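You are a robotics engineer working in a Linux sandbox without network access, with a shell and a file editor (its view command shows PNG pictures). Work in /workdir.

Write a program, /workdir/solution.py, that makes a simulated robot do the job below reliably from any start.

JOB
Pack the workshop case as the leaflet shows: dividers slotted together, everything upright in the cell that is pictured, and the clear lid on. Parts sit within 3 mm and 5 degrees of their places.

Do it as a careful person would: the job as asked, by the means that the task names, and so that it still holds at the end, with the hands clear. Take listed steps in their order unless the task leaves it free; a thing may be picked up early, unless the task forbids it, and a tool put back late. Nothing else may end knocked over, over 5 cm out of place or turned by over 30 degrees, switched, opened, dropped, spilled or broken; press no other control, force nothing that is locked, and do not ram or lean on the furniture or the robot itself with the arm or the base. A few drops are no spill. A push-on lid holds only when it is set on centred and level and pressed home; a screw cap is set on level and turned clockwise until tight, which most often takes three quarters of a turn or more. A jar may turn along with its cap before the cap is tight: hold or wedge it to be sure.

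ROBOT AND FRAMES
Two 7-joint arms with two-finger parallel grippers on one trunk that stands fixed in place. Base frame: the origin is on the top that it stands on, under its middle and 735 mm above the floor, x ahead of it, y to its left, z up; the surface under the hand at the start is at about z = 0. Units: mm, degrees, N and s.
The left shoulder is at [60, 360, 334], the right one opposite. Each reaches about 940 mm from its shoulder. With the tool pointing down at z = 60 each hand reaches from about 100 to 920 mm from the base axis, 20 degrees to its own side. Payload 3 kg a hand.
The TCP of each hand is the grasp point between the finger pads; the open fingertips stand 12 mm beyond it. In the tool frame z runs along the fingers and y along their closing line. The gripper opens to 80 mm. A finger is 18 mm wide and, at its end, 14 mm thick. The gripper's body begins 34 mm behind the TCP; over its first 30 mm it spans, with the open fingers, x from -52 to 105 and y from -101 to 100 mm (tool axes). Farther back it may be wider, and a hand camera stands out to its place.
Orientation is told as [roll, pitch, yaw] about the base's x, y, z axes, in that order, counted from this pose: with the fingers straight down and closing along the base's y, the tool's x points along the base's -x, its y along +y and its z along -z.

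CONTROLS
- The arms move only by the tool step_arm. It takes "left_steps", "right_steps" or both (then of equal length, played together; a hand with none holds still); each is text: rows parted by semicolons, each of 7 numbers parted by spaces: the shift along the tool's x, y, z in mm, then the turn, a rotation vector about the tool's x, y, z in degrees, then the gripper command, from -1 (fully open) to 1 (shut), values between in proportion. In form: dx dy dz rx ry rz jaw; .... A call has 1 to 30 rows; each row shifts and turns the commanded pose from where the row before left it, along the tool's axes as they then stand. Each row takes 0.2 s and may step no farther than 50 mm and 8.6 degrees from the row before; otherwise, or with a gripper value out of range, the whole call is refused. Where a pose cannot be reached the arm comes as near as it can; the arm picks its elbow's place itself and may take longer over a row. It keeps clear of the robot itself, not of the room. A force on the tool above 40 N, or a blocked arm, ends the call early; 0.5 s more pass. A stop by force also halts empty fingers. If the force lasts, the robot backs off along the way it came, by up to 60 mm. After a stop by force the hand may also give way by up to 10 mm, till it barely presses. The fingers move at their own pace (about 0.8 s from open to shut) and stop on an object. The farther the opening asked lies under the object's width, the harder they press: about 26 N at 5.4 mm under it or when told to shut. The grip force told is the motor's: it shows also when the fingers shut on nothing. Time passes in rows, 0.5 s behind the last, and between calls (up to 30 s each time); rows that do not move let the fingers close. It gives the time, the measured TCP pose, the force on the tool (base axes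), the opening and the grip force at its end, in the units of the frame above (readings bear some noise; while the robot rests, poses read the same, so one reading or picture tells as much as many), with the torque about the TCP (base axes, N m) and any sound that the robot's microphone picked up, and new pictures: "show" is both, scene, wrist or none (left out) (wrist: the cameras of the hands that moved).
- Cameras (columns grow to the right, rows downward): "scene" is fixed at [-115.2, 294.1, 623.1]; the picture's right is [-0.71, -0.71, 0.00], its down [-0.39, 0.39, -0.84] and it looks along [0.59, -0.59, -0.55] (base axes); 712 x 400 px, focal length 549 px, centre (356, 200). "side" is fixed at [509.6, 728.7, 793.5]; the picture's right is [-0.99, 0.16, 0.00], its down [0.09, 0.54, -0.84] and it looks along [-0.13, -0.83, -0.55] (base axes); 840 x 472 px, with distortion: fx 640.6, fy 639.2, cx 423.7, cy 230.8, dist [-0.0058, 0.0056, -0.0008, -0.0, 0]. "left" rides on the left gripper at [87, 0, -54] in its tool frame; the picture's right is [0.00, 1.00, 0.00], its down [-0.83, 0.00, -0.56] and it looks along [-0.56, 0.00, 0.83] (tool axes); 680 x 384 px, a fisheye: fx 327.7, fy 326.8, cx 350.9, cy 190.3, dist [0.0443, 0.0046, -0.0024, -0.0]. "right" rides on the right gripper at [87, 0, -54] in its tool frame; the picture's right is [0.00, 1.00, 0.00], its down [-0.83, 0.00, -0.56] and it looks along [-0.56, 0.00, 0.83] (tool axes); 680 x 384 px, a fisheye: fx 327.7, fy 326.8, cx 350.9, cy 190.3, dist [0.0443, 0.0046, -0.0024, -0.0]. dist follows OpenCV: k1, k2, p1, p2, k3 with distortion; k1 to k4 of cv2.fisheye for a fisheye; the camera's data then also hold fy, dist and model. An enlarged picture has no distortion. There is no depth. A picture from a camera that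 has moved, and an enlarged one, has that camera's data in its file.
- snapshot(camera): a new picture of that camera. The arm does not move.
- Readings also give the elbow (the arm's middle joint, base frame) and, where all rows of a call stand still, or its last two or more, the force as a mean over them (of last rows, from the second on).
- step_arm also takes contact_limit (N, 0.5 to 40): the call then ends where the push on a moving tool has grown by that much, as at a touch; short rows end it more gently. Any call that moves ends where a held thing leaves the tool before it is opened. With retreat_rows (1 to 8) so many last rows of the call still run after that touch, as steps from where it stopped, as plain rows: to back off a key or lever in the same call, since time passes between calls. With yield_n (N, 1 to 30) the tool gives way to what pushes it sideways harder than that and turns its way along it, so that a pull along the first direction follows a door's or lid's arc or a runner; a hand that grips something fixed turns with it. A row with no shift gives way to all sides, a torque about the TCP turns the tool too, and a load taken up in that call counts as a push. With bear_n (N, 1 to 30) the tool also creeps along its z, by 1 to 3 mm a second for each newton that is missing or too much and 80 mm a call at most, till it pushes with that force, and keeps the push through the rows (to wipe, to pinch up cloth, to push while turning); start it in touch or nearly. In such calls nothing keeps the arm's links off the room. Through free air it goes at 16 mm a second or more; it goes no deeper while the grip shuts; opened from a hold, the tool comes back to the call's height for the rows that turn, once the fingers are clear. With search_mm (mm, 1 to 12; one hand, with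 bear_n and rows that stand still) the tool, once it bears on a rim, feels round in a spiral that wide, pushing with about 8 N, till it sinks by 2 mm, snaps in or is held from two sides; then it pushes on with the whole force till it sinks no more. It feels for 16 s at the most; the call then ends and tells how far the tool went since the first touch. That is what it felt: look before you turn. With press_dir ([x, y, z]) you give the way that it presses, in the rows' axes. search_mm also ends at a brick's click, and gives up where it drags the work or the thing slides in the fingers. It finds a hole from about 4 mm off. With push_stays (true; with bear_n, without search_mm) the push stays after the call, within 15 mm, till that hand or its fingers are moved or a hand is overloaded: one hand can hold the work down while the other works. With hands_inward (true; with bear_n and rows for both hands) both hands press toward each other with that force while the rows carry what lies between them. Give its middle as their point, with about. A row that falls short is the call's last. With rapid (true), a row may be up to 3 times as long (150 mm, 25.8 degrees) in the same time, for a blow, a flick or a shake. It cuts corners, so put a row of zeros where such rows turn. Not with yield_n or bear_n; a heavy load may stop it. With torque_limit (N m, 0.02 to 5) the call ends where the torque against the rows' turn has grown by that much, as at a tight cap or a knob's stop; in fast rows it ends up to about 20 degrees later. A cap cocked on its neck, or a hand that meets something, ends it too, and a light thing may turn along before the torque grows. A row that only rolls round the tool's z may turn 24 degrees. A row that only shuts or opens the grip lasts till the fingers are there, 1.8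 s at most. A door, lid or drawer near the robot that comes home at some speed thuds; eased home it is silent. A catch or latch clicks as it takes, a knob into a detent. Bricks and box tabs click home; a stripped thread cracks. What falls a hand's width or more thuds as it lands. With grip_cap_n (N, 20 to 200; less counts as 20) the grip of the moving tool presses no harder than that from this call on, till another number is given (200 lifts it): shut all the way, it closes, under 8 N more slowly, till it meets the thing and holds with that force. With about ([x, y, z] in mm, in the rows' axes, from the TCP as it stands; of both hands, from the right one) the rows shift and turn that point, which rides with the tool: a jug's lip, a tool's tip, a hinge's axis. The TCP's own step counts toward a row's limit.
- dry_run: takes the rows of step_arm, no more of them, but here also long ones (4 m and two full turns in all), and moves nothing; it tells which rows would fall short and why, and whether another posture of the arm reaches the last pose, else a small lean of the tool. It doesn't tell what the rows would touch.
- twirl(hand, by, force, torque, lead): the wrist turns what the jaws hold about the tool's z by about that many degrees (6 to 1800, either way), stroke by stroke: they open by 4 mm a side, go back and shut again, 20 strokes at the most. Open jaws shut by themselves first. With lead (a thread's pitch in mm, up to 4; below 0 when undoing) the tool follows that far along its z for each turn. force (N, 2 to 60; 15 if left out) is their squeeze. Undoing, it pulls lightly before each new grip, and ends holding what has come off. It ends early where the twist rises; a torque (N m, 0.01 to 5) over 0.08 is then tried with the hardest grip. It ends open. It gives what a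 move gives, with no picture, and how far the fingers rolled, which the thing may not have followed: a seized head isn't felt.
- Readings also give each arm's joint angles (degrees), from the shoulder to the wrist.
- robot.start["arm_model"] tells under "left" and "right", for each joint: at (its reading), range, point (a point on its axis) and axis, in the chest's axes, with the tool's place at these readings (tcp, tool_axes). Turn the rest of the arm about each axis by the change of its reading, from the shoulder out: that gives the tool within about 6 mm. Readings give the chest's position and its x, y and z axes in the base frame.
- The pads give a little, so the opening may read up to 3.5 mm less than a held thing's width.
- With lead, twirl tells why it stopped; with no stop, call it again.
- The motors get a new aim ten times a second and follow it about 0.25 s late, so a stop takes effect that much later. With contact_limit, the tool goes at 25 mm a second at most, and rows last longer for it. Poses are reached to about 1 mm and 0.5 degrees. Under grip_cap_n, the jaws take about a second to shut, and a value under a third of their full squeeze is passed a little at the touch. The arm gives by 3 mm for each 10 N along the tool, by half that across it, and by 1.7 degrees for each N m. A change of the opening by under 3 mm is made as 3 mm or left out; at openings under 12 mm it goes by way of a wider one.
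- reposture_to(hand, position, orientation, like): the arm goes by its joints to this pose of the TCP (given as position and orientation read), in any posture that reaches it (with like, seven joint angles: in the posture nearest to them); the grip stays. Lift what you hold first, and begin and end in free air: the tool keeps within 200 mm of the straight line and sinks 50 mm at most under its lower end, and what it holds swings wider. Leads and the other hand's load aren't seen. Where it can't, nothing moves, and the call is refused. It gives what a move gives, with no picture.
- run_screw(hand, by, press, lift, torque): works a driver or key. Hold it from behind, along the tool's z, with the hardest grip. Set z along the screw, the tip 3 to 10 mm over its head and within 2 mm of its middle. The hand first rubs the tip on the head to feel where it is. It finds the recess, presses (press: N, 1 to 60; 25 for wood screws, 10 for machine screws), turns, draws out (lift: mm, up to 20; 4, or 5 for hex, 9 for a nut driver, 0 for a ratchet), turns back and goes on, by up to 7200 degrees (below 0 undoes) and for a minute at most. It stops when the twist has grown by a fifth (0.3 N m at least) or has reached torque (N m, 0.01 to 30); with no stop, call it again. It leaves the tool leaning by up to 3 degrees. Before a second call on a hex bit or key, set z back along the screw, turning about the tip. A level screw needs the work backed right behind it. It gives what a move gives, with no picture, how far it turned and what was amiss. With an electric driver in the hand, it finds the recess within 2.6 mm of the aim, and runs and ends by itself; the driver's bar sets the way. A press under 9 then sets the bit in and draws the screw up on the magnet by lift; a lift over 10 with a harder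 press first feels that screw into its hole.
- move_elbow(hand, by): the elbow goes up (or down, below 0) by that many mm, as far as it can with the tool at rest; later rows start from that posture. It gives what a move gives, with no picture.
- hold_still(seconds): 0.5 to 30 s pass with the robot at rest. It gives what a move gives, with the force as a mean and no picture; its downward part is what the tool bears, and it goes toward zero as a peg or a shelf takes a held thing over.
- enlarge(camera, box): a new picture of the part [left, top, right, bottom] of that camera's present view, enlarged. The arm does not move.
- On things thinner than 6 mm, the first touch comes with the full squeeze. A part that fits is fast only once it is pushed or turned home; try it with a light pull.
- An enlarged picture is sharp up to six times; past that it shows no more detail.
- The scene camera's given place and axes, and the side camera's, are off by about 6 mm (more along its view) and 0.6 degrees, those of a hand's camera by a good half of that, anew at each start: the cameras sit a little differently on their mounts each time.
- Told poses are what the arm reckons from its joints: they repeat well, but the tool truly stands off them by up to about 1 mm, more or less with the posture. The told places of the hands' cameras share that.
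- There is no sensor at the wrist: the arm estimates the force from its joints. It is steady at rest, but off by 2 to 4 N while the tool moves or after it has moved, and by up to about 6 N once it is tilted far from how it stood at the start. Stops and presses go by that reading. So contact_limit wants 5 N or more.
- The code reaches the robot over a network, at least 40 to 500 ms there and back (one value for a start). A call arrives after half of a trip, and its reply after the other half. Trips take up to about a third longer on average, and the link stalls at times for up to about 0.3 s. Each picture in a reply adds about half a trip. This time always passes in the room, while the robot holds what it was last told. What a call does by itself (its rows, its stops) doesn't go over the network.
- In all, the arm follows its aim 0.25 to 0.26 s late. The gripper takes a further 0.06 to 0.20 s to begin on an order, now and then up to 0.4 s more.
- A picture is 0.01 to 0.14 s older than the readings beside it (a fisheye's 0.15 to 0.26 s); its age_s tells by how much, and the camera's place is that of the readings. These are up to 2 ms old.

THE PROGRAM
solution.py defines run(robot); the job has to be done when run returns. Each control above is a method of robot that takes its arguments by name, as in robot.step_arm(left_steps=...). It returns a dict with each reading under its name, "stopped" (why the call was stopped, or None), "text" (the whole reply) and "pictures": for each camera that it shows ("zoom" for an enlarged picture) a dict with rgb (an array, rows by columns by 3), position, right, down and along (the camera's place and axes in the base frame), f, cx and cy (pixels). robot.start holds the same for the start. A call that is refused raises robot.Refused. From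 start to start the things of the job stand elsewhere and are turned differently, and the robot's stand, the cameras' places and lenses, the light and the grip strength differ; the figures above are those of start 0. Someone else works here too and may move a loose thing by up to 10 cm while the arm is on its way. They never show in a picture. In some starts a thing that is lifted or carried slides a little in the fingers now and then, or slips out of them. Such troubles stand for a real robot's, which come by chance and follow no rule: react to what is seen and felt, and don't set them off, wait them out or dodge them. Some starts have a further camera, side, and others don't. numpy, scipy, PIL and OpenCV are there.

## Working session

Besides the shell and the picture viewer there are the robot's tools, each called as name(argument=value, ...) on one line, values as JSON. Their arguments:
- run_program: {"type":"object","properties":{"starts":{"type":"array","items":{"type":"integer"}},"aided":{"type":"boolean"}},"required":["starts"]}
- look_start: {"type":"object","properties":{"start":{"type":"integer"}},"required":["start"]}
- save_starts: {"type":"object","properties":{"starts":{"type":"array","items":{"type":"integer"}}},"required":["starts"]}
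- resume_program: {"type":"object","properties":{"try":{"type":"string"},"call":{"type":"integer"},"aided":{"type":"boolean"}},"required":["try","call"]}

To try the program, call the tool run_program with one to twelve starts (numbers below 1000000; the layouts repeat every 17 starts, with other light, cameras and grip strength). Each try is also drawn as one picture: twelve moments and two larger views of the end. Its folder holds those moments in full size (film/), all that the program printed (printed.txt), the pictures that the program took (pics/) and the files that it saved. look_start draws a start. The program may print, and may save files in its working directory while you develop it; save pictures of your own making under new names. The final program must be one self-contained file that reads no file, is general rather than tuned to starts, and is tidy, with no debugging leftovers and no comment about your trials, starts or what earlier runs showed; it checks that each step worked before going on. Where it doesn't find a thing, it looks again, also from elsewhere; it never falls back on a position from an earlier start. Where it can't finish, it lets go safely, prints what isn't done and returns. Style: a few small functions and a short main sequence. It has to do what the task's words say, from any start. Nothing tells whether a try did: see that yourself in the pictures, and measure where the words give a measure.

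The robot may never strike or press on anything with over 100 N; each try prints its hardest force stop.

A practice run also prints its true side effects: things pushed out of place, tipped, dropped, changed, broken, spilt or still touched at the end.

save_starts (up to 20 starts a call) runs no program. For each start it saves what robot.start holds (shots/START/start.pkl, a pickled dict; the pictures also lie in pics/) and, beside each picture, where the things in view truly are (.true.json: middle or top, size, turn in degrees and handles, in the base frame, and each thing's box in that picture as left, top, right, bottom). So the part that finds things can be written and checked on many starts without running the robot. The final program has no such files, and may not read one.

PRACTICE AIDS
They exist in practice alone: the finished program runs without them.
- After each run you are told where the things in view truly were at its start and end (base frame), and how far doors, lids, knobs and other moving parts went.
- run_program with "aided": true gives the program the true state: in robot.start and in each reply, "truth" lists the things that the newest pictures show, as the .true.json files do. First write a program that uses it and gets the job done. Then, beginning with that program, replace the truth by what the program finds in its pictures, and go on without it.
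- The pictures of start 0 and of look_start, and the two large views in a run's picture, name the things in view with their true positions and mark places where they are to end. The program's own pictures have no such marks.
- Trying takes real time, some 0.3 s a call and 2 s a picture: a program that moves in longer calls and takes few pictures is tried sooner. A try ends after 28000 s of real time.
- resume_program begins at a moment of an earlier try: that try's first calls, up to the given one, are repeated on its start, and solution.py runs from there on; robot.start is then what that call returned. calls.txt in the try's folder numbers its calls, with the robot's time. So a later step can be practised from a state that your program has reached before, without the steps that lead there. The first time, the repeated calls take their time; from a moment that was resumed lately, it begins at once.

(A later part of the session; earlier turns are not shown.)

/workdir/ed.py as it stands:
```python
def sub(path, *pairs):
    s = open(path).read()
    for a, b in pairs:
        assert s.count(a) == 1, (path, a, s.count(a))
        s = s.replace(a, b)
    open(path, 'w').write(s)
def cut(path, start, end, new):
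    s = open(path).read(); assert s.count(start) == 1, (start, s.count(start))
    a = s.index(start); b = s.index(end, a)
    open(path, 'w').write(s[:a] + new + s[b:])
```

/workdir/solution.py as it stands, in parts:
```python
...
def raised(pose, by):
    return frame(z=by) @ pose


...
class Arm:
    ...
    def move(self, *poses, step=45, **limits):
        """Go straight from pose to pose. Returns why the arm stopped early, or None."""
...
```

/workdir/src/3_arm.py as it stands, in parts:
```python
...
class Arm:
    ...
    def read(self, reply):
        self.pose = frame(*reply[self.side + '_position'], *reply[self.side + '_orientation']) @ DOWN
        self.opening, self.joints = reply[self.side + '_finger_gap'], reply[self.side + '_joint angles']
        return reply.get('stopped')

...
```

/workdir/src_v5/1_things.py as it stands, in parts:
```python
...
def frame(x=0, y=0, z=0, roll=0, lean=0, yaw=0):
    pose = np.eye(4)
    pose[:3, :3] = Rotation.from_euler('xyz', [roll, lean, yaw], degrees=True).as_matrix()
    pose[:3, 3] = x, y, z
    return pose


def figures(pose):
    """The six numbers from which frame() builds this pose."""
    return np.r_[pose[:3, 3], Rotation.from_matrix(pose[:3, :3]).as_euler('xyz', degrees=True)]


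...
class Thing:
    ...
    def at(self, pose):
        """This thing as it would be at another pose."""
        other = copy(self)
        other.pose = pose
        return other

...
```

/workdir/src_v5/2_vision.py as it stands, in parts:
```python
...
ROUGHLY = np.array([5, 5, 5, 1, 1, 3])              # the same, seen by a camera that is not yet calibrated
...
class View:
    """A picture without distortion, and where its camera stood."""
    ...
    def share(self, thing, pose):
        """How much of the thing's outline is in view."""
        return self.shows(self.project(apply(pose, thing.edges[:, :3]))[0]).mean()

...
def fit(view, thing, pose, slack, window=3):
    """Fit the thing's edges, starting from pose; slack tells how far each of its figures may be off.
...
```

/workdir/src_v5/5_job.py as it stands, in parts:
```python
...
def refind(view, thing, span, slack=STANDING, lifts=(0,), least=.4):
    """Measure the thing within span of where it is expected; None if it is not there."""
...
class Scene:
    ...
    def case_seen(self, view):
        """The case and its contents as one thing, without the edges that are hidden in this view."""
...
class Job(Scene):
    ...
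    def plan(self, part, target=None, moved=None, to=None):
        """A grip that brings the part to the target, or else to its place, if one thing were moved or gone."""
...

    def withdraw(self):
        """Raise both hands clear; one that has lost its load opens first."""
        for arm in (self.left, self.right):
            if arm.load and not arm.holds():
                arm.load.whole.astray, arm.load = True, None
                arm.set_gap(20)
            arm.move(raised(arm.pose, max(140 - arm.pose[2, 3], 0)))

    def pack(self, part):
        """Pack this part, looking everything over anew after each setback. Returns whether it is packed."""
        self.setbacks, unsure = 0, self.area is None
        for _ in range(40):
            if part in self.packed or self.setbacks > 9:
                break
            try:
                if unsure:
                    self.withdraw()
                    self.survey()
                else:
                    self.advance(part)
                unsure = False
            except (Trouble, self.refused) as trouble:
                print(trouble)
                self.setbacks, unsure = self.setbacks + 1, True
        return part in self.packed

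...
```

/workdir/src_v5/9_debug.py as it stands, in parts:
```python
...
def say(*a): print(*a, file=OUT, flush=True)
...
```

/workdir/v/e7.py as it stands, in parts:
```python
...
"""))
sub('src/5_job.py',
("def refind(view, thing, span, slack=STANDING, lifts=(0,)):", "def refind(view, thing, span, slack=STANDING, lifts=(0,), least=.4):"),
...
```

```bash
cd /workdir && cat > v/end047.py <<'E'
import numpy as np
D = {
420: (304,-372,-90, 332,-287,333,-344,333,-400,332,-456,276,-288,276,-343,275,-455,276,-400,274,-398,304,-372),
421: (307,-371,-90, 335,-288,335,-343,334,-399,335,-454,280,-286,278,-343,276,-455,280,-398,279,-399,307,-371),
422: (301,-369,-91, 330,-286,330,-342,329,-398,327,-454,275,-284,273,-340,271,-451,273,-396,273,-397,300,-370),
423: (304,-371,-90, 331,-288,332,-343,333,-399,332,-455,276,-287,276,-343,275,-456,276,-398,275,-399,304,-371),
424: (303,-370,-90, 332,-287,330,-342,331,-398,332,-453,276,-287,274,-344,277,-454,277,-397,274,-397,304,-370),
425: (305,-371,-90, 333,-288,334,-343,333,-400,333,-457,278,-288,277,-343,274,-456,277,-399,277,-398,305,-372),
426: (268,-364,-89, 296,-280,296,-335,296,-391,297,-447,239,-280,240,-336,241,-449,241,-392,241,-392,268,-364),
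427: (286,-364,-88, 311,-280,313,-335,314,-391,317,-447,255,-281,256,-337,259,-449,259,-394,258,-393,286,-365),
428: (298,-376,-88, 323,-292,325,-347,327,-403,329,-458,266,-293,268,-349,272,-461,271,-404,271,-404,298,-375),
429: (283,-374,-89, 310,-289,311,-345,311,-401,312,-456,255,-289,254,-346,256,-458,255,-401,256,-402,283,-374),
430: (289,-375,-89, 316,-290,317,-346,317,-403,319,-458,259,-291,261,-347,263,-460,261,-404,263,-403,289,-375),
443: (271,-364,-89, 297,-280,299,-336,300,-392,300,-448,242,-280,243,-337,245,-450,246,-395,242,-393,271,-364)}
N = 'pink yellow green blue pin timer magnet red groll lid'.split()
P = np.array([(-84,28),(-28,28),(28,28),(84,28),(-84,-28),(-28,-28),(84,-28),(28,-28),(28,-28),(0,0)])
print('start', *['%6s' % n for n in N])
for s, d in D.items():
    a = np.radians(d[2]); R = np.array([[np.cos(a), np.sin(a)], [-np.sin(a), np.cos(a)]])
    e = (np.reshape(d[3:], (-1, 2)) - d[:2]) @ R.T - P
    print(s, ' ', *['%6.1f' % v for v in np.hypot(*e.T)])
E
python3 v/end047.py
python3 - <<'E'
import cv2, numpy as np, glob
S=420; ims=[]
for s in (420,421,422,423,424,425,426,427,428,429,430,443):
    im=cv2.imread(sorted(glob.glob(f'runs/047_start{s}/pics/*_zoom.png'))[-1]); k=min(S/im.shape[1],S/im.shape[0]); im=cv2.resize(im,None,fx=k,fy=k,interpolation=cv2.INTER_AREA)
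    c=np.zeros((S,S,3),np.uint8); c[:im.shape[0],:im.shape[1]]=np.clip(im*1.3,0,255); cv2.putText(c,str(s),(4,20),0,.7,(0,0,255),2); ims.append(c)
cv2.imwrite('v/a.png',np.vstack([np.hstack(ims[i:i+4]) for i in (0,4,8)]))
E
```

```text
start   pink yellow  green   blue    pin  timer magnet    red  groll    lid
420      1.0    1.0    1.0    0.0    0.0    1.0    1.4    0.0    2.8    0.0
421      1.0    0.0    1.0    1.0    1.4    1.0    3.0    1.4    0.0    0.0
422      0.7    0.7    0.7    0.7    0.7    0.7    1.6    0.7    0.7    1.4
423      1.4    0.0    1.0    0.0    0.0    0.0    1.4    1.0    1.0    0.0
424      1.4    1.0    0.0    1.4    1.4    2.2    2.0    2.2    1.4    1.0
425      1.0    1.0    1.0    2.0    1.4    0.0    3.2    0.0    1.0    1.0
426      1.5    0.7    0.7    0.7    0.7    0.7    0.7    0.7    0.7    0.0
427      0.9    0.0    1.0    0.1    0.1    1.0    2.0    1.0    1.0    1.0
428      0.9    0.0    0.0    1.0    1.1    1.0    1.0    1.0    1.0    1.0
429      0.7    0.7    0.7    1.6    2.1    0.7    0.7    1.6    0.7    0.0
430      0.7    0.7    0.7    0.7    0.7    0.7    0.7    0.7    1.6    0.0
443      0.7    0.7    0.7    0.7    0.7    0.7    1.6    3.6    1.6    0.0
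```

View /workdir/v/a.png

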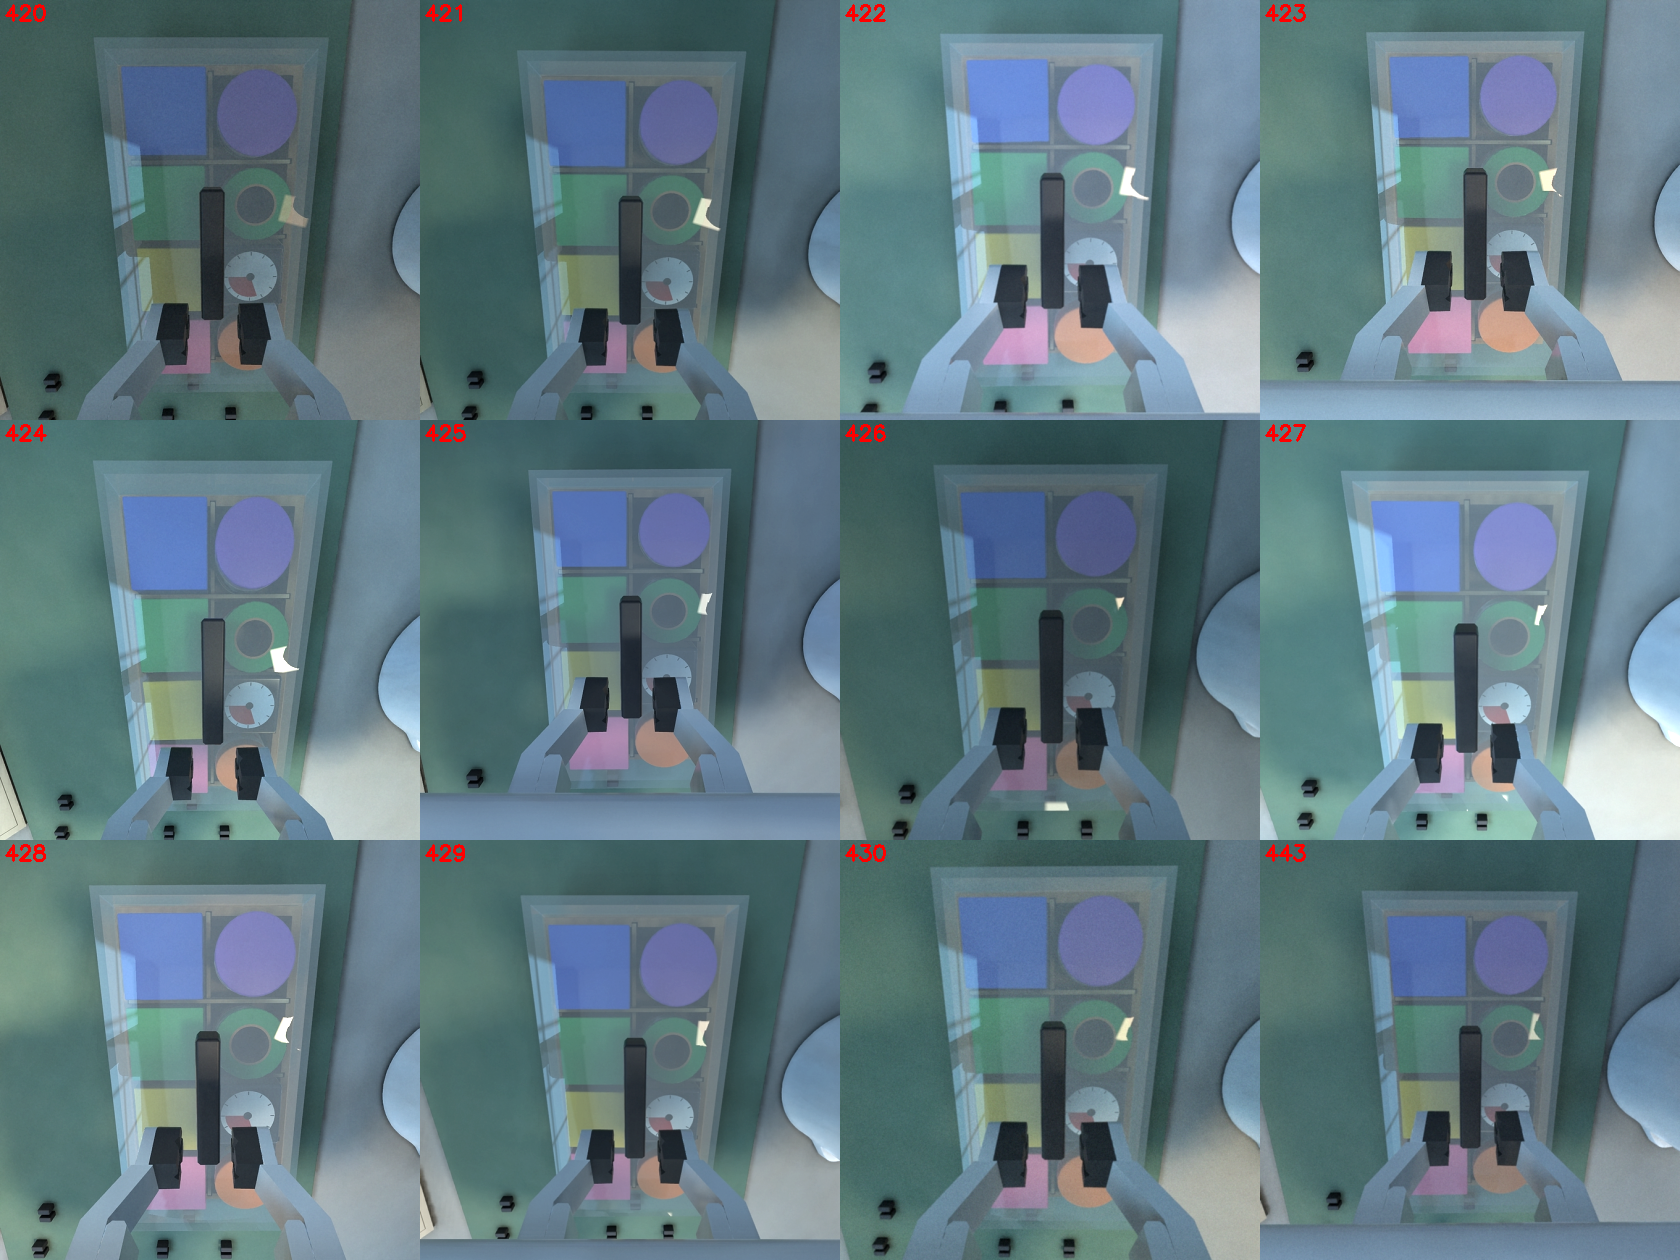

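```bash
cd /workdir && cat runs/047_start425/pics/$(ls runs/047_start425/pics | grep zoom.json | tail -1) | head -c 700; echo; cat > v/meas.py <<'E'
"""meas.py run...: offsets of the near-row parts in the case, measured in each picture that shows the case"""
import sys, json, glob, re
exec(''.join(open(f'src/{n}.py').read() for n in ('1_things', '2_vision', '3_arm', '4_plan', '5_job')))
note = lambda *a: None
np.set_printoptions(precision=1, suppress=True, linewidth=220, sign='+', floatmode='fixed')
CASE = {}
for f in ('v/end046.py', 'v/end047.py'):
    for m in re.finditer(r'^(\d+): \((\d+),(-\d+),(-\d+),', open(f).read(), re.M): CASE[int(m[1])] = [int(m[k]) for k in (2, 3, 4)]
def load(f):
    d = json.load(open(f)); d['rgb'] = cv2.imread(f[:-5] + '.png')[..., ::-1]
    return View(d, np.eye(4), [])
for run in sys.argv[1:]:
    print('==', run); s = Scene(); x, y, yaw = CASE[int(run.split('start')[1])]
    for f in sorted(glob.glob(f'runs/{run}/pics/*_zoom.json'))[-27:]:
        v = load(f); s.case.pose = frame(x, y, 42, yaw=yaw)
        if v.share(s.case, s.case.pose) < .6: continue
        s.packed = s.parts[:10]
        for p in s.parts: p.pose = s.case.pose @ p.place
        c = s.case_seen(v); pose = refind(v, c, 10, ROUGHLY, (-4, 0, 4), .3)
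        if pose is None: continue
        pose, sup = fit(v, c.at(pose), pose, ROUGHLY); out = []
        for k in (8, 10, 11, 12):
            p = s.parts[k]; q, su = fit(v, p, pose @ p.place, np.array([4, 4, .1, .1, .1, 1]))
            out.append('%s %s' % (p.name[:6], '%s %.1f (%.2f)' % (figures(inv(pose @ p.place) @ q)[:2], norm(figures(inv(pose @ p.place) @ q)[:2]), su) if su > .55 else ' ' * 22))
        print(f.split('/')[-1][:3], 'case %.2f' % sup, figures(pose)[[0, 1, 5]], ' | '.join(out))
E
python3 v/meas.py 047_start421 047_start425 047_start443 047_start420
```

```text
{"position": [305.1, -428.6, 217.3], "right": [-1.0, 0.0099, 0.003], "down": [0.0103, 0.9833, 0.182], "along": [-0.0011, 0.182, -0.9833], "f": 379.9, "cx": 342.5, "cy": 303.8, "age_s": 0.207}
== 047_start421
436 case 0.57 [+308.7 -371.9  -90.6] pin tu [-0.3 +0.6] 0.6 (0.96) | red ro                        | magnet                        | green                        
441 case 0.54 [+308.9 -371.8  -90.5] pin tu [-0.2 +0.6] 0.7 (0.96) | red ro                        | magnet                        | green                        
448 case 0.64 [+309.3 -371.6  -90.6] pin tu [-0.3 +0.5] 0.6 (0.96) | red ro [-0.3 +1.7] 1.7 (0.95) | magnet                        | green                        
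464 case 0.55 [+307.7 -372.7  -90.7] pin tu [-1.0 +0.9] 1.4 (0.88) | red ro [-0.4 +1.6] 1.7 (0.93) | magnet                        | green                        
469 case 0.54 [+307.5 -372.6  -90.6] pin tu [-0.7 +0.9] 1.1 (0.71) | red ro [-0.4 +1.7] 1.7 (1.00) | magnet                        | green                        
476 case 0.63 [+307.7 -372.9  -90.7] pin tu [-0.8 +0.8] 1.1 (1.00) | red ro [-0.4 +1.7] 1.7 (0.98) | magnet [+0.0 -2.0] 2.0 (0.88) | green                        
492 case 0.31 [+305.4 -370.7  -90.9] pin tu                        | red ro                        | magnet [+0.6 +2.7] 2.7 (0.64) | green                        
504 case 0.50 [+310.1 -370.7  -90.7] pin tu                        | red ro                        | magnet [-0.4 -2.0] 2.1 (0.81) | green  [+0.1 +0.5] 0.6 (0.88)
521 case 0.43 [+304.5 -367.2  -90.2] pin tu                        | red ro                        | magnet [-0.4 -2.3] 2.3 (0.96) | green  [-0.2 +0.3] 0.4 (0.69)
== 047_start425
370 case 0.47 [+298.0 -369.0  -89.9] pin tu [+0.3 +0.8] 0.9 (0.75) | red ro                        | magnet                        | green                        
377 case 0.70 [+298.2 -368.6  -89.9] pin tu [+0.8 +0.8] 1.1 (0.61) | red ro                        | magnet                        | green                        
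393 case 0.56 [+297.8 -368.5  -90.0] pin tu [+0.8 +0.8] 1.1 (0.96) | red ro                        | magnet                        | green                        
398 case 0.54 [+297.8 -368.8  -90.0] pin tu [+0.8 +0.8] 1.1 (0.96) | red ro                        | magnet                        | green                        
406 case 0.73 [+297.8 -368.5  -90.0] pin tu [+0.8 +0.7] 1.1 (0.96) | red ro [-0.6 -0.2] 0.6 (1.00) | magnet                        | green                        
421 case 0.56 [+297.0 -368.8  -90.0] pin tu [+0.8 +0.7] 1.1 (0.96) | red ro [-0.5 -0.4] 0.6 (0.95) | magnet                        | green                        
426 case 0.52 [+297.1 -368.9  -90.0] pin tu [+1.2 +0.4] 1.3 (0.88) | red ro [-0.6 -0.1] 0.6 (0.74) | magnet                        | green                        
434 case 0.65 [+297.2 -368.7  -90.0] pin tu [+1.0 +0.5] 1.1 (0.94) | red ro [-0.6 -0.2] 0.6 (1.00) | magnet [+0.2 -2.6] 2.6 (0.89) | green                        
462 case 0.55 [+298.6 -373.3  -89.9] pin tu                        | red ro                        | magnet [-0.1 -2.7] 2.7 (0.88) | green  [-1.2 +0.1] 1.2 (0.95)
== 047_start443
404 case 0.75 [+271.8 -367.2  -89.2] pin tu                        | red ro                        | magnet                        | green                        
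418 case 0.51 [+271.3 -367.6  -89.2] pin tu                        | red ro                        | magnet                        | green                        
420 case 0.60 [+271.2 -367.5  -89.3] pin tu [-0.3 +0.5] 0.6 (0.93) | red ro                        | magnet                        | green                        
425 case 0.58 [+271.0 -367.6  -89.3] pin tu [-0.2 +0.5] 0.5 (0.93) | red ro                        | magnet                        | green                        
432 case 0.77 [+271.4 -367.5  -89.2] pin tu [-0.3 +0.5] 0.6 (0.93) | red ro [+0.8 -1.7] 1.9 (0.94) | magnet                        | green                        
448 case 0.58 [+271.0 -367.6  -89.3] pin tu [-0.1 +0.4] 0.4 (0.96) | red ro [+0.7 -1.7] 1.8 (0.96) | magnet                        | green                        
453 case 0.67 [+271.4 -367.8  -89.3] pin tu [-0.3 +0.5] 0.6 (0.92) | red ro [+0.8 -1.7] 1.9 (0.95) | magnet                        | green                        
460 case 0.72 [+271.4 -367.6  -89.3] pin tu [-0.3 +0.6] 0.6 (0.96) | red ro [+0.8 -1.7] 1.9 (0.95) | magnet [+0.9 +0.6] 1.1 (0.89) | green                        
== 047_start420
368 case 0.52 [+306.5 -374.4  -90.4] pin tu [-0.0 -0.1] 0.1 (0.75) | red ro                        | magnet                        | green                        
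376 case 0.75 [+306.1 -374.4  -90.3] pin tu [+0.1 -0.1] 0.1 (0.61) | red ro                        | magnet                        | green                        
391 case 0.63 [+306.0 -374.2  -90.3] pin tu [-0.0 -0.1] 0.1 (0.96) | red ro                        | magnet                        | green                        
396 case 0.51 [+306.0 -374.1  -90.3] pin tu [-0.0 -0.1] 0.1 (0.96) | red ro                        | magnet                        | green                        
404 case 0.67 [+305.6 -374.2  -90.3] pin tu [+0.0 -0.0] 0.0 (0.93) | red ro [+0.1 -0.7] 0.7 (0.95) | magnet                        | green                        
419 case 0.62 [+305.4 -374.7  -90.4] pin tu [+0.0 -0.1] 0.1 (0.96) | red ro [+0.1 -0.5] 0.6 (0.98) | magnet                        | green                        
425 case 0.68 [+305.3 -374.8  -90.4] pin tu [-0.1 -0.2] 0.3 (0.88) | red ro [+0.1 -0.5] 0.5 (0.95) | magnet                        | green                        
432 case 0.77 [+305.4 -374.9  -90.4] pin tu [-0.1 -0.2] 0.2 (0.93) | red ro [+0.0 -0.6] 0.6 (0.98) | magnet [-0.7 -0.8] 1.1 (0.91) | green                        
448 case 0.43 [+306.0 -373.8  -90.4] pin tu                        | red ro                        | magnet [-0.9 -0.6] 1.1 (0.79) | green                        
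453 case 0.38 [+306.0 -373.5  -90.4] pin tu                        | red ro                        | magnet [-0.8 -0.3] 0.8 (0.75) | green                        
460 case 0.56 [+305.9 -373.9  -90.4] pin tu                        | red ro                        | magnet [-0.9 -0.6] 1.1 (0.89) | green  [-1.2 -1.5] 1.9 (0.98)
477 case 0.34 [+304.2 -372.0  -90.2] pin tu                        | red ro                        | magnet [-1.0 -0.5] 1.1 (0.97) | green  [-1.5 -1.4] 2.0 (0.74)
480 case 0.36 [+304.3 -372.1  -90.3] pin tu                        | red ro                        | magnet [-1.0 -0.5] 1.1 (0.94) | green  [-1.5 -1.6] 2.1 (0.79)
482 case 0.39 [+304.2 -372.0  -90.3] pin tu                        | red ro                        | magnet [-1.0 -0.5] 1.1 (0.94) | green  [-1.4 -1.5] 2.1 (0.69)
490 case 0.36 [+304.2 -372.0  -90.1] pin tu                        | red ro                        | magnet [-0.8 -0.8] 1.1 (0.94) | green  [-1.5 -1.5] 2.1 (0.79)
```

```bash
cd /workdir && python3 - <<'E'
import glob,re,collections,numpy as np
R=collections.defaultdict(list)
for f in sorted(glob.glob('runs/039*/log.txt')+glob.glob('runs/044*/log.txt')):
    name=None
    for l in open(f):
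        m=re.match(r'put_in \[.*?\] (\w+) (.*) gap .* yaw (\S+) drop (\S+)',l)
        if m: name=m[2]; info=(m[3],m[4])
        m=re.match(r'\s+note left \[(.*)\]',l)
        if m: left=np.array(m[1].split(),float)
        m=re.match(r'\s+note result \[(.*)\]',l)
        if m and name and ('tub' in name or 'roll' in name): R[name].append((np.array(m[1].split(),float)[:2],left[:3],info,f.split('/')[1]))
for k,v in R.items():
    V=np.array([x[0] for x in v]); print(k,len(v),'mean',V.mean(0).round(2),'sd',V.std(0).round(2),'|d|',np.sort(np.hypot(*V.T)).round(1))
for x in R['red roll']: print(x[0].round(1),x[1].round(1),x[2],x[3])
E
```

```text
pin tub 24 mean [ 0.22 -0.19] sd [0.43 0.61] |d| [0.1 0.1 0.2 0.2 0.3 0.3 0.4 0.4 0.4 0.4 0.4 0.5 0.5 0.6 0.6 0.7 0.9 1.
 1.1 1.1 1.3 1.3 1.5 1.6]
red roll 23 mean [0.29 0.76] sd [0.46 0.77] |d| [0.3 0.4 0.4 0.5 0.6 0.7 0.7 0.7 0.8 0.9 0.9 1.  1.1 1.1 1.1 1.2 1.5 1.6
 1.8 1.8 1.9 1.9 2.1]
magnet tub 23 mean [ 0.13 -0.38] sd [0.45 0.75] |d| [0.1 0.2 0.2 0.2 0.3 0.5 0.6 0.6 0.7 0.8 0.8 0.9 0.9 0.9 1.  1.1 1.1 1.2
 1.2 1.2 1.6 1.6 1.7]
green roll 23 mean [0.09 0.3 ] sd [0.41 0.52] |d| [0.1 0.3 0.4 0.4 0.5 0.5 0.5 0.6 0.6 0.6 0.6 0.6 0.7 0.7 0.8 0.8 0.8 0.9
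 0.9 0.9 1.  1.2 1.3]
[0.7 0.5] [ 0.2 -0.3 27.7] ('-31', '27.9') 039_start200
[-0.6  0.7] [-0.3  0.4 27.5] ('14', '26.8') 039_start201
[0.3 2. ] [-0.4 -0.3 26.5] ('-1', '27.0') 039_start202
[0.9 0.4] [-0.2 -0.2 28.4] ('-30', '28.1') 039_start203
[0.3 0.6] [ 0.2  0.2 28.5] ('-31', '28.3') 039_start204
[0.3 1.1] [ 0.1 -0.1 28. ] ('0', '27.6') 039_start206
[0.5 1. ] [ 0.4 -0.2 23.2] ('-13', '28.3') 039_start207
[ 1.3 -1.4] [-0.7 -0.1 28.7] ('-13', '27.5') 039_start208
[0.5 0.5] [ 0.1  0.1 26.4] ('-29', '26.7') 039_start209
[0.5 1.7] [ 0.4 -0.2 28.3] ('-1', '27.8') 039_start210
[-0.   1.6] [-0.2 -0.1 27.6] ('15', '27.6') 039_start211
[0.8 0.8] [ 0.1 -0.9 27.9] ('2', '27.7') 044_start341
[0.4 1. ] [ 0.1 -0.5 27.3] ('1', '27.2') 044_start342
[0.4 1.7] [ 0.8 -0.7 28.8] ('16', '28.3') 044_start343
[-0.1  0.3] [ 0.4  1.1 26.6] ('1', '27.5') 044_start344
[0.  0.7] [-0.1 -0.3 27. ] ('0', '27.7') 044_start345
[-0.6  0.4] [-0.6  0.5 28.7] ('15', '27.5') 044_start346
[0.7 0.4] [-0.4 -0.6 27.2] ('-1', '27.4') 044_start347
[0.1 0.4] [-0.3 -0.6 27.5] ('15', '26.9') 044_start348
[0.5 1.8] [ 0.6 -0.8 28.9] ('15', '27.6') 044_start349
[-0.3  0.2] [-1.2  0.4 27.7] ('1', '27.5') 044_start358
[-0.3  1.5] [ 0.7  0.1 28.2] ('1', '27.8') 044_start359
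[ 0.3 -0.4] [-0.5 -0.3 25.8] ('-14', '26.7') 044_start361
```

```bash
cd /workdir && python3 v/meas.py $(cd runs; ls -d 046* 047* | head -12) > v/m_a.txt & 
cd /workdir && python3 v/meas.py $(cd runs; ls -d 046* 047* | tail -12) > v/m_b.txt; wait; python3 - <<'E'
import re
run=None; R={}
for l in open('/workdir/v/m_a.txt').readlines()+open('/workdir/v/m_b.txt').readlines():
    if l.startswith('=='): run=l.split()[1]; R[run]={k:[] for k in ('pin tu','red ro','magnet','green ')}; continue
    for m in re.finditer(r'(pin tu|red ro|magnet|green ) \[(\S+) (\S+)\] (\S+) \((\S+)\)',l):
        if float(m[5])>.75: R[run][m[1]].append((float(m[2]),float(m[3]),float(m[4])))
for r,d in R.items():
    print(r, ' | '.join('%s %s'%(k, ('%+.1f %+.1f → %+.1f %+.1f (%.1f)'%(*v[0][:2],*v[-1]) if v else ' '*27)) for k,v in d.items()))
E
```

```text
046_start408 pin tu -0.2 +0.0 → -0.3 -0.0 (0.3) | red ro -0.3 +0.8 → -0.1 +0.5 (0.5) | magnet -0.9 -0.2 → -1.0 +0.2 (1.0) | green  +0.0 +0.7 → +0.0 +0.7 (0.7)
046_start409 pin tu +0.0 -0.3 → -0.0 -0.2 (0.2) | red ro +0.6 +0.8 → +0.7 +0.5 (0.8) | magnet +0.3 +0.4 → +0.0 +0.3 (0.3) | green  +0.5 -0.3 → +0.5 -0.3 (0.6)
046_start410 pin tu -1.0 -0.2 → -1.4 -0.1 (1.4) | red ro +0.9 -0.5 → +1.0 -0.6 (1.1) | magnet +0.1 -0.8 → +0.3 -0.7 (0.8) | green  -1.0 +0.4 → -1.1 +0.1 (1.1)
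046_start411 pin tu -0.1 +0.4 → +0.0 +0.3 (0.3) | red ro +0.1 +0.7 → +0.1 +0.8 (0.8) | magnet +0.1 -1.6 → +0.0 -1.0 (1.0) | green  -0.3 +0.3 → -0.2 +0.7 (0.7)
046_start412 pin tu -0.0 +0.3 → -0.0 +0.1 (0.1) | red ro +0.7 -0.2 → +0.7 -0.3 (0.7) | magnet +0.5 -0.2 → +0.3 +0.2 (0.4) | green  -0.1 +0.1 → +0.0 +0.2 (0.2)
046_start413 pin tu -1.5 +0.8 → -1.6 +0.9 (1.8) | red ro -0.2 +1.1 → -0.2 +1.0 (1.0) | magnet +0.2 -1.1 → -0.0 -1.3 (1.3) | green  +0.9 +0.5 → +0.9 +0.5 (1.0)
046_start414 pin tu +0.2 +0.3 → +0.4 +0.2 (0.4) | red ro +0.1 +1.5 → +0.1 +1.6 (1.6) | magnet -0.4 -0.7 → -0.6 -0.2 (0.6) | green  +0.3 +0.7 → +0.3 +0.7 (0.7)
046_start415 pin tu +0.0 -0.3 → +0.0 -0.3 (0.3) | red ro +1.4 +1.2 → +1.2 +1.2 (1.7) | magnet +0.7 +2.1 → +0.6 +2.3 (2.4) | green  -0.5 +2.1 → -0.5 +2.1 (2.1)
046_start416 pin tu -0.5 +0.3 → -0.7 +0.5 (0.8) | red ro +1.6 -1.4 → +1.5 -1.4 (2.1) | magnet +0.8 -1.2 → +0.6 -1.4 (1.5) | green  -0.2 +0.6 → -0.2 +0.6 (0.6)
046_start417 pin tu +0.1 -0.0 → +0.2 -0.0 (0.2) | red ro +1.2 -1.2 → +1.2 -1.2 (1.7) | magnet -0.7 -0.9 → -1.0 -1.0 (1.4) | green  +0.3 +1.0 → +0.3 +1.0 (1.1)
046_start418 pin tu -0.0 -0.2 → +0.1 -0.3 (0.3) | red ro -0.5 -1.6 → -0.6 -1.7 (1.8) | magnet +0.5 -0.4 → +0.5 -0.1 (0.5) | green  +0.7 -0.2 → +0.7 -0.2 (0.7)
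046_start419 pin tu +0.1 +0.5 → +0.1 +0.4 (0.4) | red ro +0.5 -0.0 → +0.5 -0.0 (0.5) | magnet -0.1 -0.3 → -0.3 -0.4 (0.5) | green  -1.0 +1.8 → -1.0 +1.8 (2.0)
047_start420 pin tu -0.0 -0.1 → -0.1 -0.2 (0.2) | red ro +0.1 -0.7 → +0.0 -0.6 (0.6) | magnet -0.7 -0.8 → -0.8 -0.8 (1.1) | green  -1.2 -1.5 → -1.5 -1.5 (2.1)
047_start421 pin tu -0.3 +0.6 → -0.8 +0.8 (1.1) | red ro -0.3 +1.7 → -0.4 +1.7 (1.7) | magnet +0.0 -2.0 → -0.4 -2.3 (2.3) | green  +0.1 +0.5 → +0.1 +0.5 (0.6)
047_start422 pin tu -0.2 +1.3 → +0.0 +1.2 (1.2) | red ro -0.2 +0.7 → -0.3 +0.6 (0.6) | magnet -1.8 -0.7 → -1.7 -0.3 (1.8) | green  +0.5 +0.2 → +0.5 +0.2 (0.5)
047_start423 pin tu -0.0 -0.1 → +0.0 -0.3 (0.3) | red ro -0.3 +0.5 → -0.4 +0.6 (0.7) | magnet +1.1 -0.7 → +0.8 -0.7 (1.1) | green  +0.4 -0.6 → +0.4 -0.6 (0.7)
047_start424 pin tu -0.3 -0.1 → -0.6 -0.2 (0.6) | red ro +0.4 -0.6 → +0.5 -0.5 (0.7) | magnet -0.2 -0.8 → -0.2 -0.8 (0.9) | green                             
047_start425 pin tu +0.8 +0.8 → +1.0 +0.5 (1.1) | red ro -0.6 -0.2 → -0.6 -0.2 (0.6) | magnet +0.2 -2.6 → -0.1 -2.7 (2.7) | green  -1.2 +0.1 → -1.2 +0.1 (1.2)
047_start426 pin tu +0.0 -0.1 → -0.5 -0.3 (0.5) | red ro -0.1 +0.2 → +0.0 +0.1 (0.1) | magnet +0.3 -0.4 → +0.3 +0.3 (0.4) | green  -0.5 +0.2 → -0.4 +0.5 (0.6)
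047_start427 pin tu -0.5 +0.5 → -0.5 +0.5 (0.7) | red ro +0.7 +1.0 → +0.7 +0.9 (1.1) | magnet -0.6 -1.1 → -0.6 -1.1 (1.3) | green                             
047_start428 pin tu -0.5 -0.6 → -0.7 -0.5 (0.9) | red ro -0.3 +0.7 → -0.3 +0.7 (0.8) | magnet +0.3 -0.6 → +0.3 -0.6 (0.7) | green  -0.4 +0.6 → -0.4 +0.6 (0.7)
047_start429 pin tu -0.5 +0.8 → -0.4 +0.7 (0.8) | red ro -0.4 -0.4 → -0.5 -0.5 (0.7) | magnet +0.1 -0.4 → +0.2 -0.4 (0.4) | green  -0.3 +0.6 → -0.3 +0.6 (0.7)
047_start430 pin tu +0.1 -0.0 → +0.3 -0.2 (0.3) | red ro +0.4 -0.4 → +0.4 -0.5 (0.6) | magnet +0.6 -0.5 → +0.5 -0.2 (0.5) | green  -0.9 +0.6 → -0.9 +0.6 (1.1)
047_start443 pin tu -0.3 +0.5 → -0.3 +0.6 (0.6) | red ro +0.8 -1.7 → +0.8 -1.7 (1.9) | magnet +0.9 +0.6 → +0.9 +0.6 (1.1) | green                             <string>:338: RuntimeWarning: divide by zero encountered in divide
<string>:338: RuntimeWarning: divide by zero encountered in divide
```

```bash
cd /workdir && rm -rf src_v6 && cp -r src src_v6 && python3 - <<'E'
from ed import sub
sub('src/5_job.py',
("""    def withdraw(self):
""", """    def check_centred(self, part):
        \"\"\"A round part has play in its cell: if it is off the middle and can be gripped, it has to go in anew.\"\"\"
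        off = norm((part.pose - self.case.pose @ part.place)[:2, 3])
        if part.round and off > 1.9 and self.setbacks < 5 and self.plan(part):
            print(f'the {part.name} stands {off:.1f} mm off the middle of its cell')
            self.packed.remove(part)
            part.astray, self.setbacks = False, self.setbacks + 1

    def withdraw(self):
"""),
("""        for _ in range(40):
            if part in self.packed or self.setbacks > 9:
""", """        for _ in range(40):
            if part in self.packed:
                self.check_centred(part)
            if part in self.packed or self.setbacks > 9:
"""))
E
cat tort.sh; ./mk.sh && cat >> solution.py <<'E'

_lower = lower_in; DONE = set(); RNG = np.random.default_rng()
def lower_in(arm, seat, drop):
    if 'tub' in arm.load.name and arm.load.name not in DONE:
        DONE.add(arm.load.name); a = RNG.uniform(0, 6.283); say('   BIAS', arm.load.name, round(np.degrees(a)))
        _lower(arm, seat, drop)
        arm.move(raised(arm.pose, 1), frame(3 * np.cos(a), 3 * np.sin(a), 1) @ arm.pose, frame(3 * np.cos(a), 3 * np.sin(a)) @ arm.pose, step=1)
        return True
    return _lower(arm, seat, drop)
E
python3 -m py_compile solution.py && echo ok
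```

```text
#!/bin/bash
# usage: tort.sh 'DROPS dict' LAST [lo hi]
cd /workdir
cat src/[1-5]_*.py src/9_debug.py v/torture.py > solution.py
echo "DROPS = $1; LAST = $2; SPAN = (${3:-.15}, ${4:-.95})" >> solution.py
python3 -m py_compile solution.py; wc -l solution.py
1512 solution.py
ok
```

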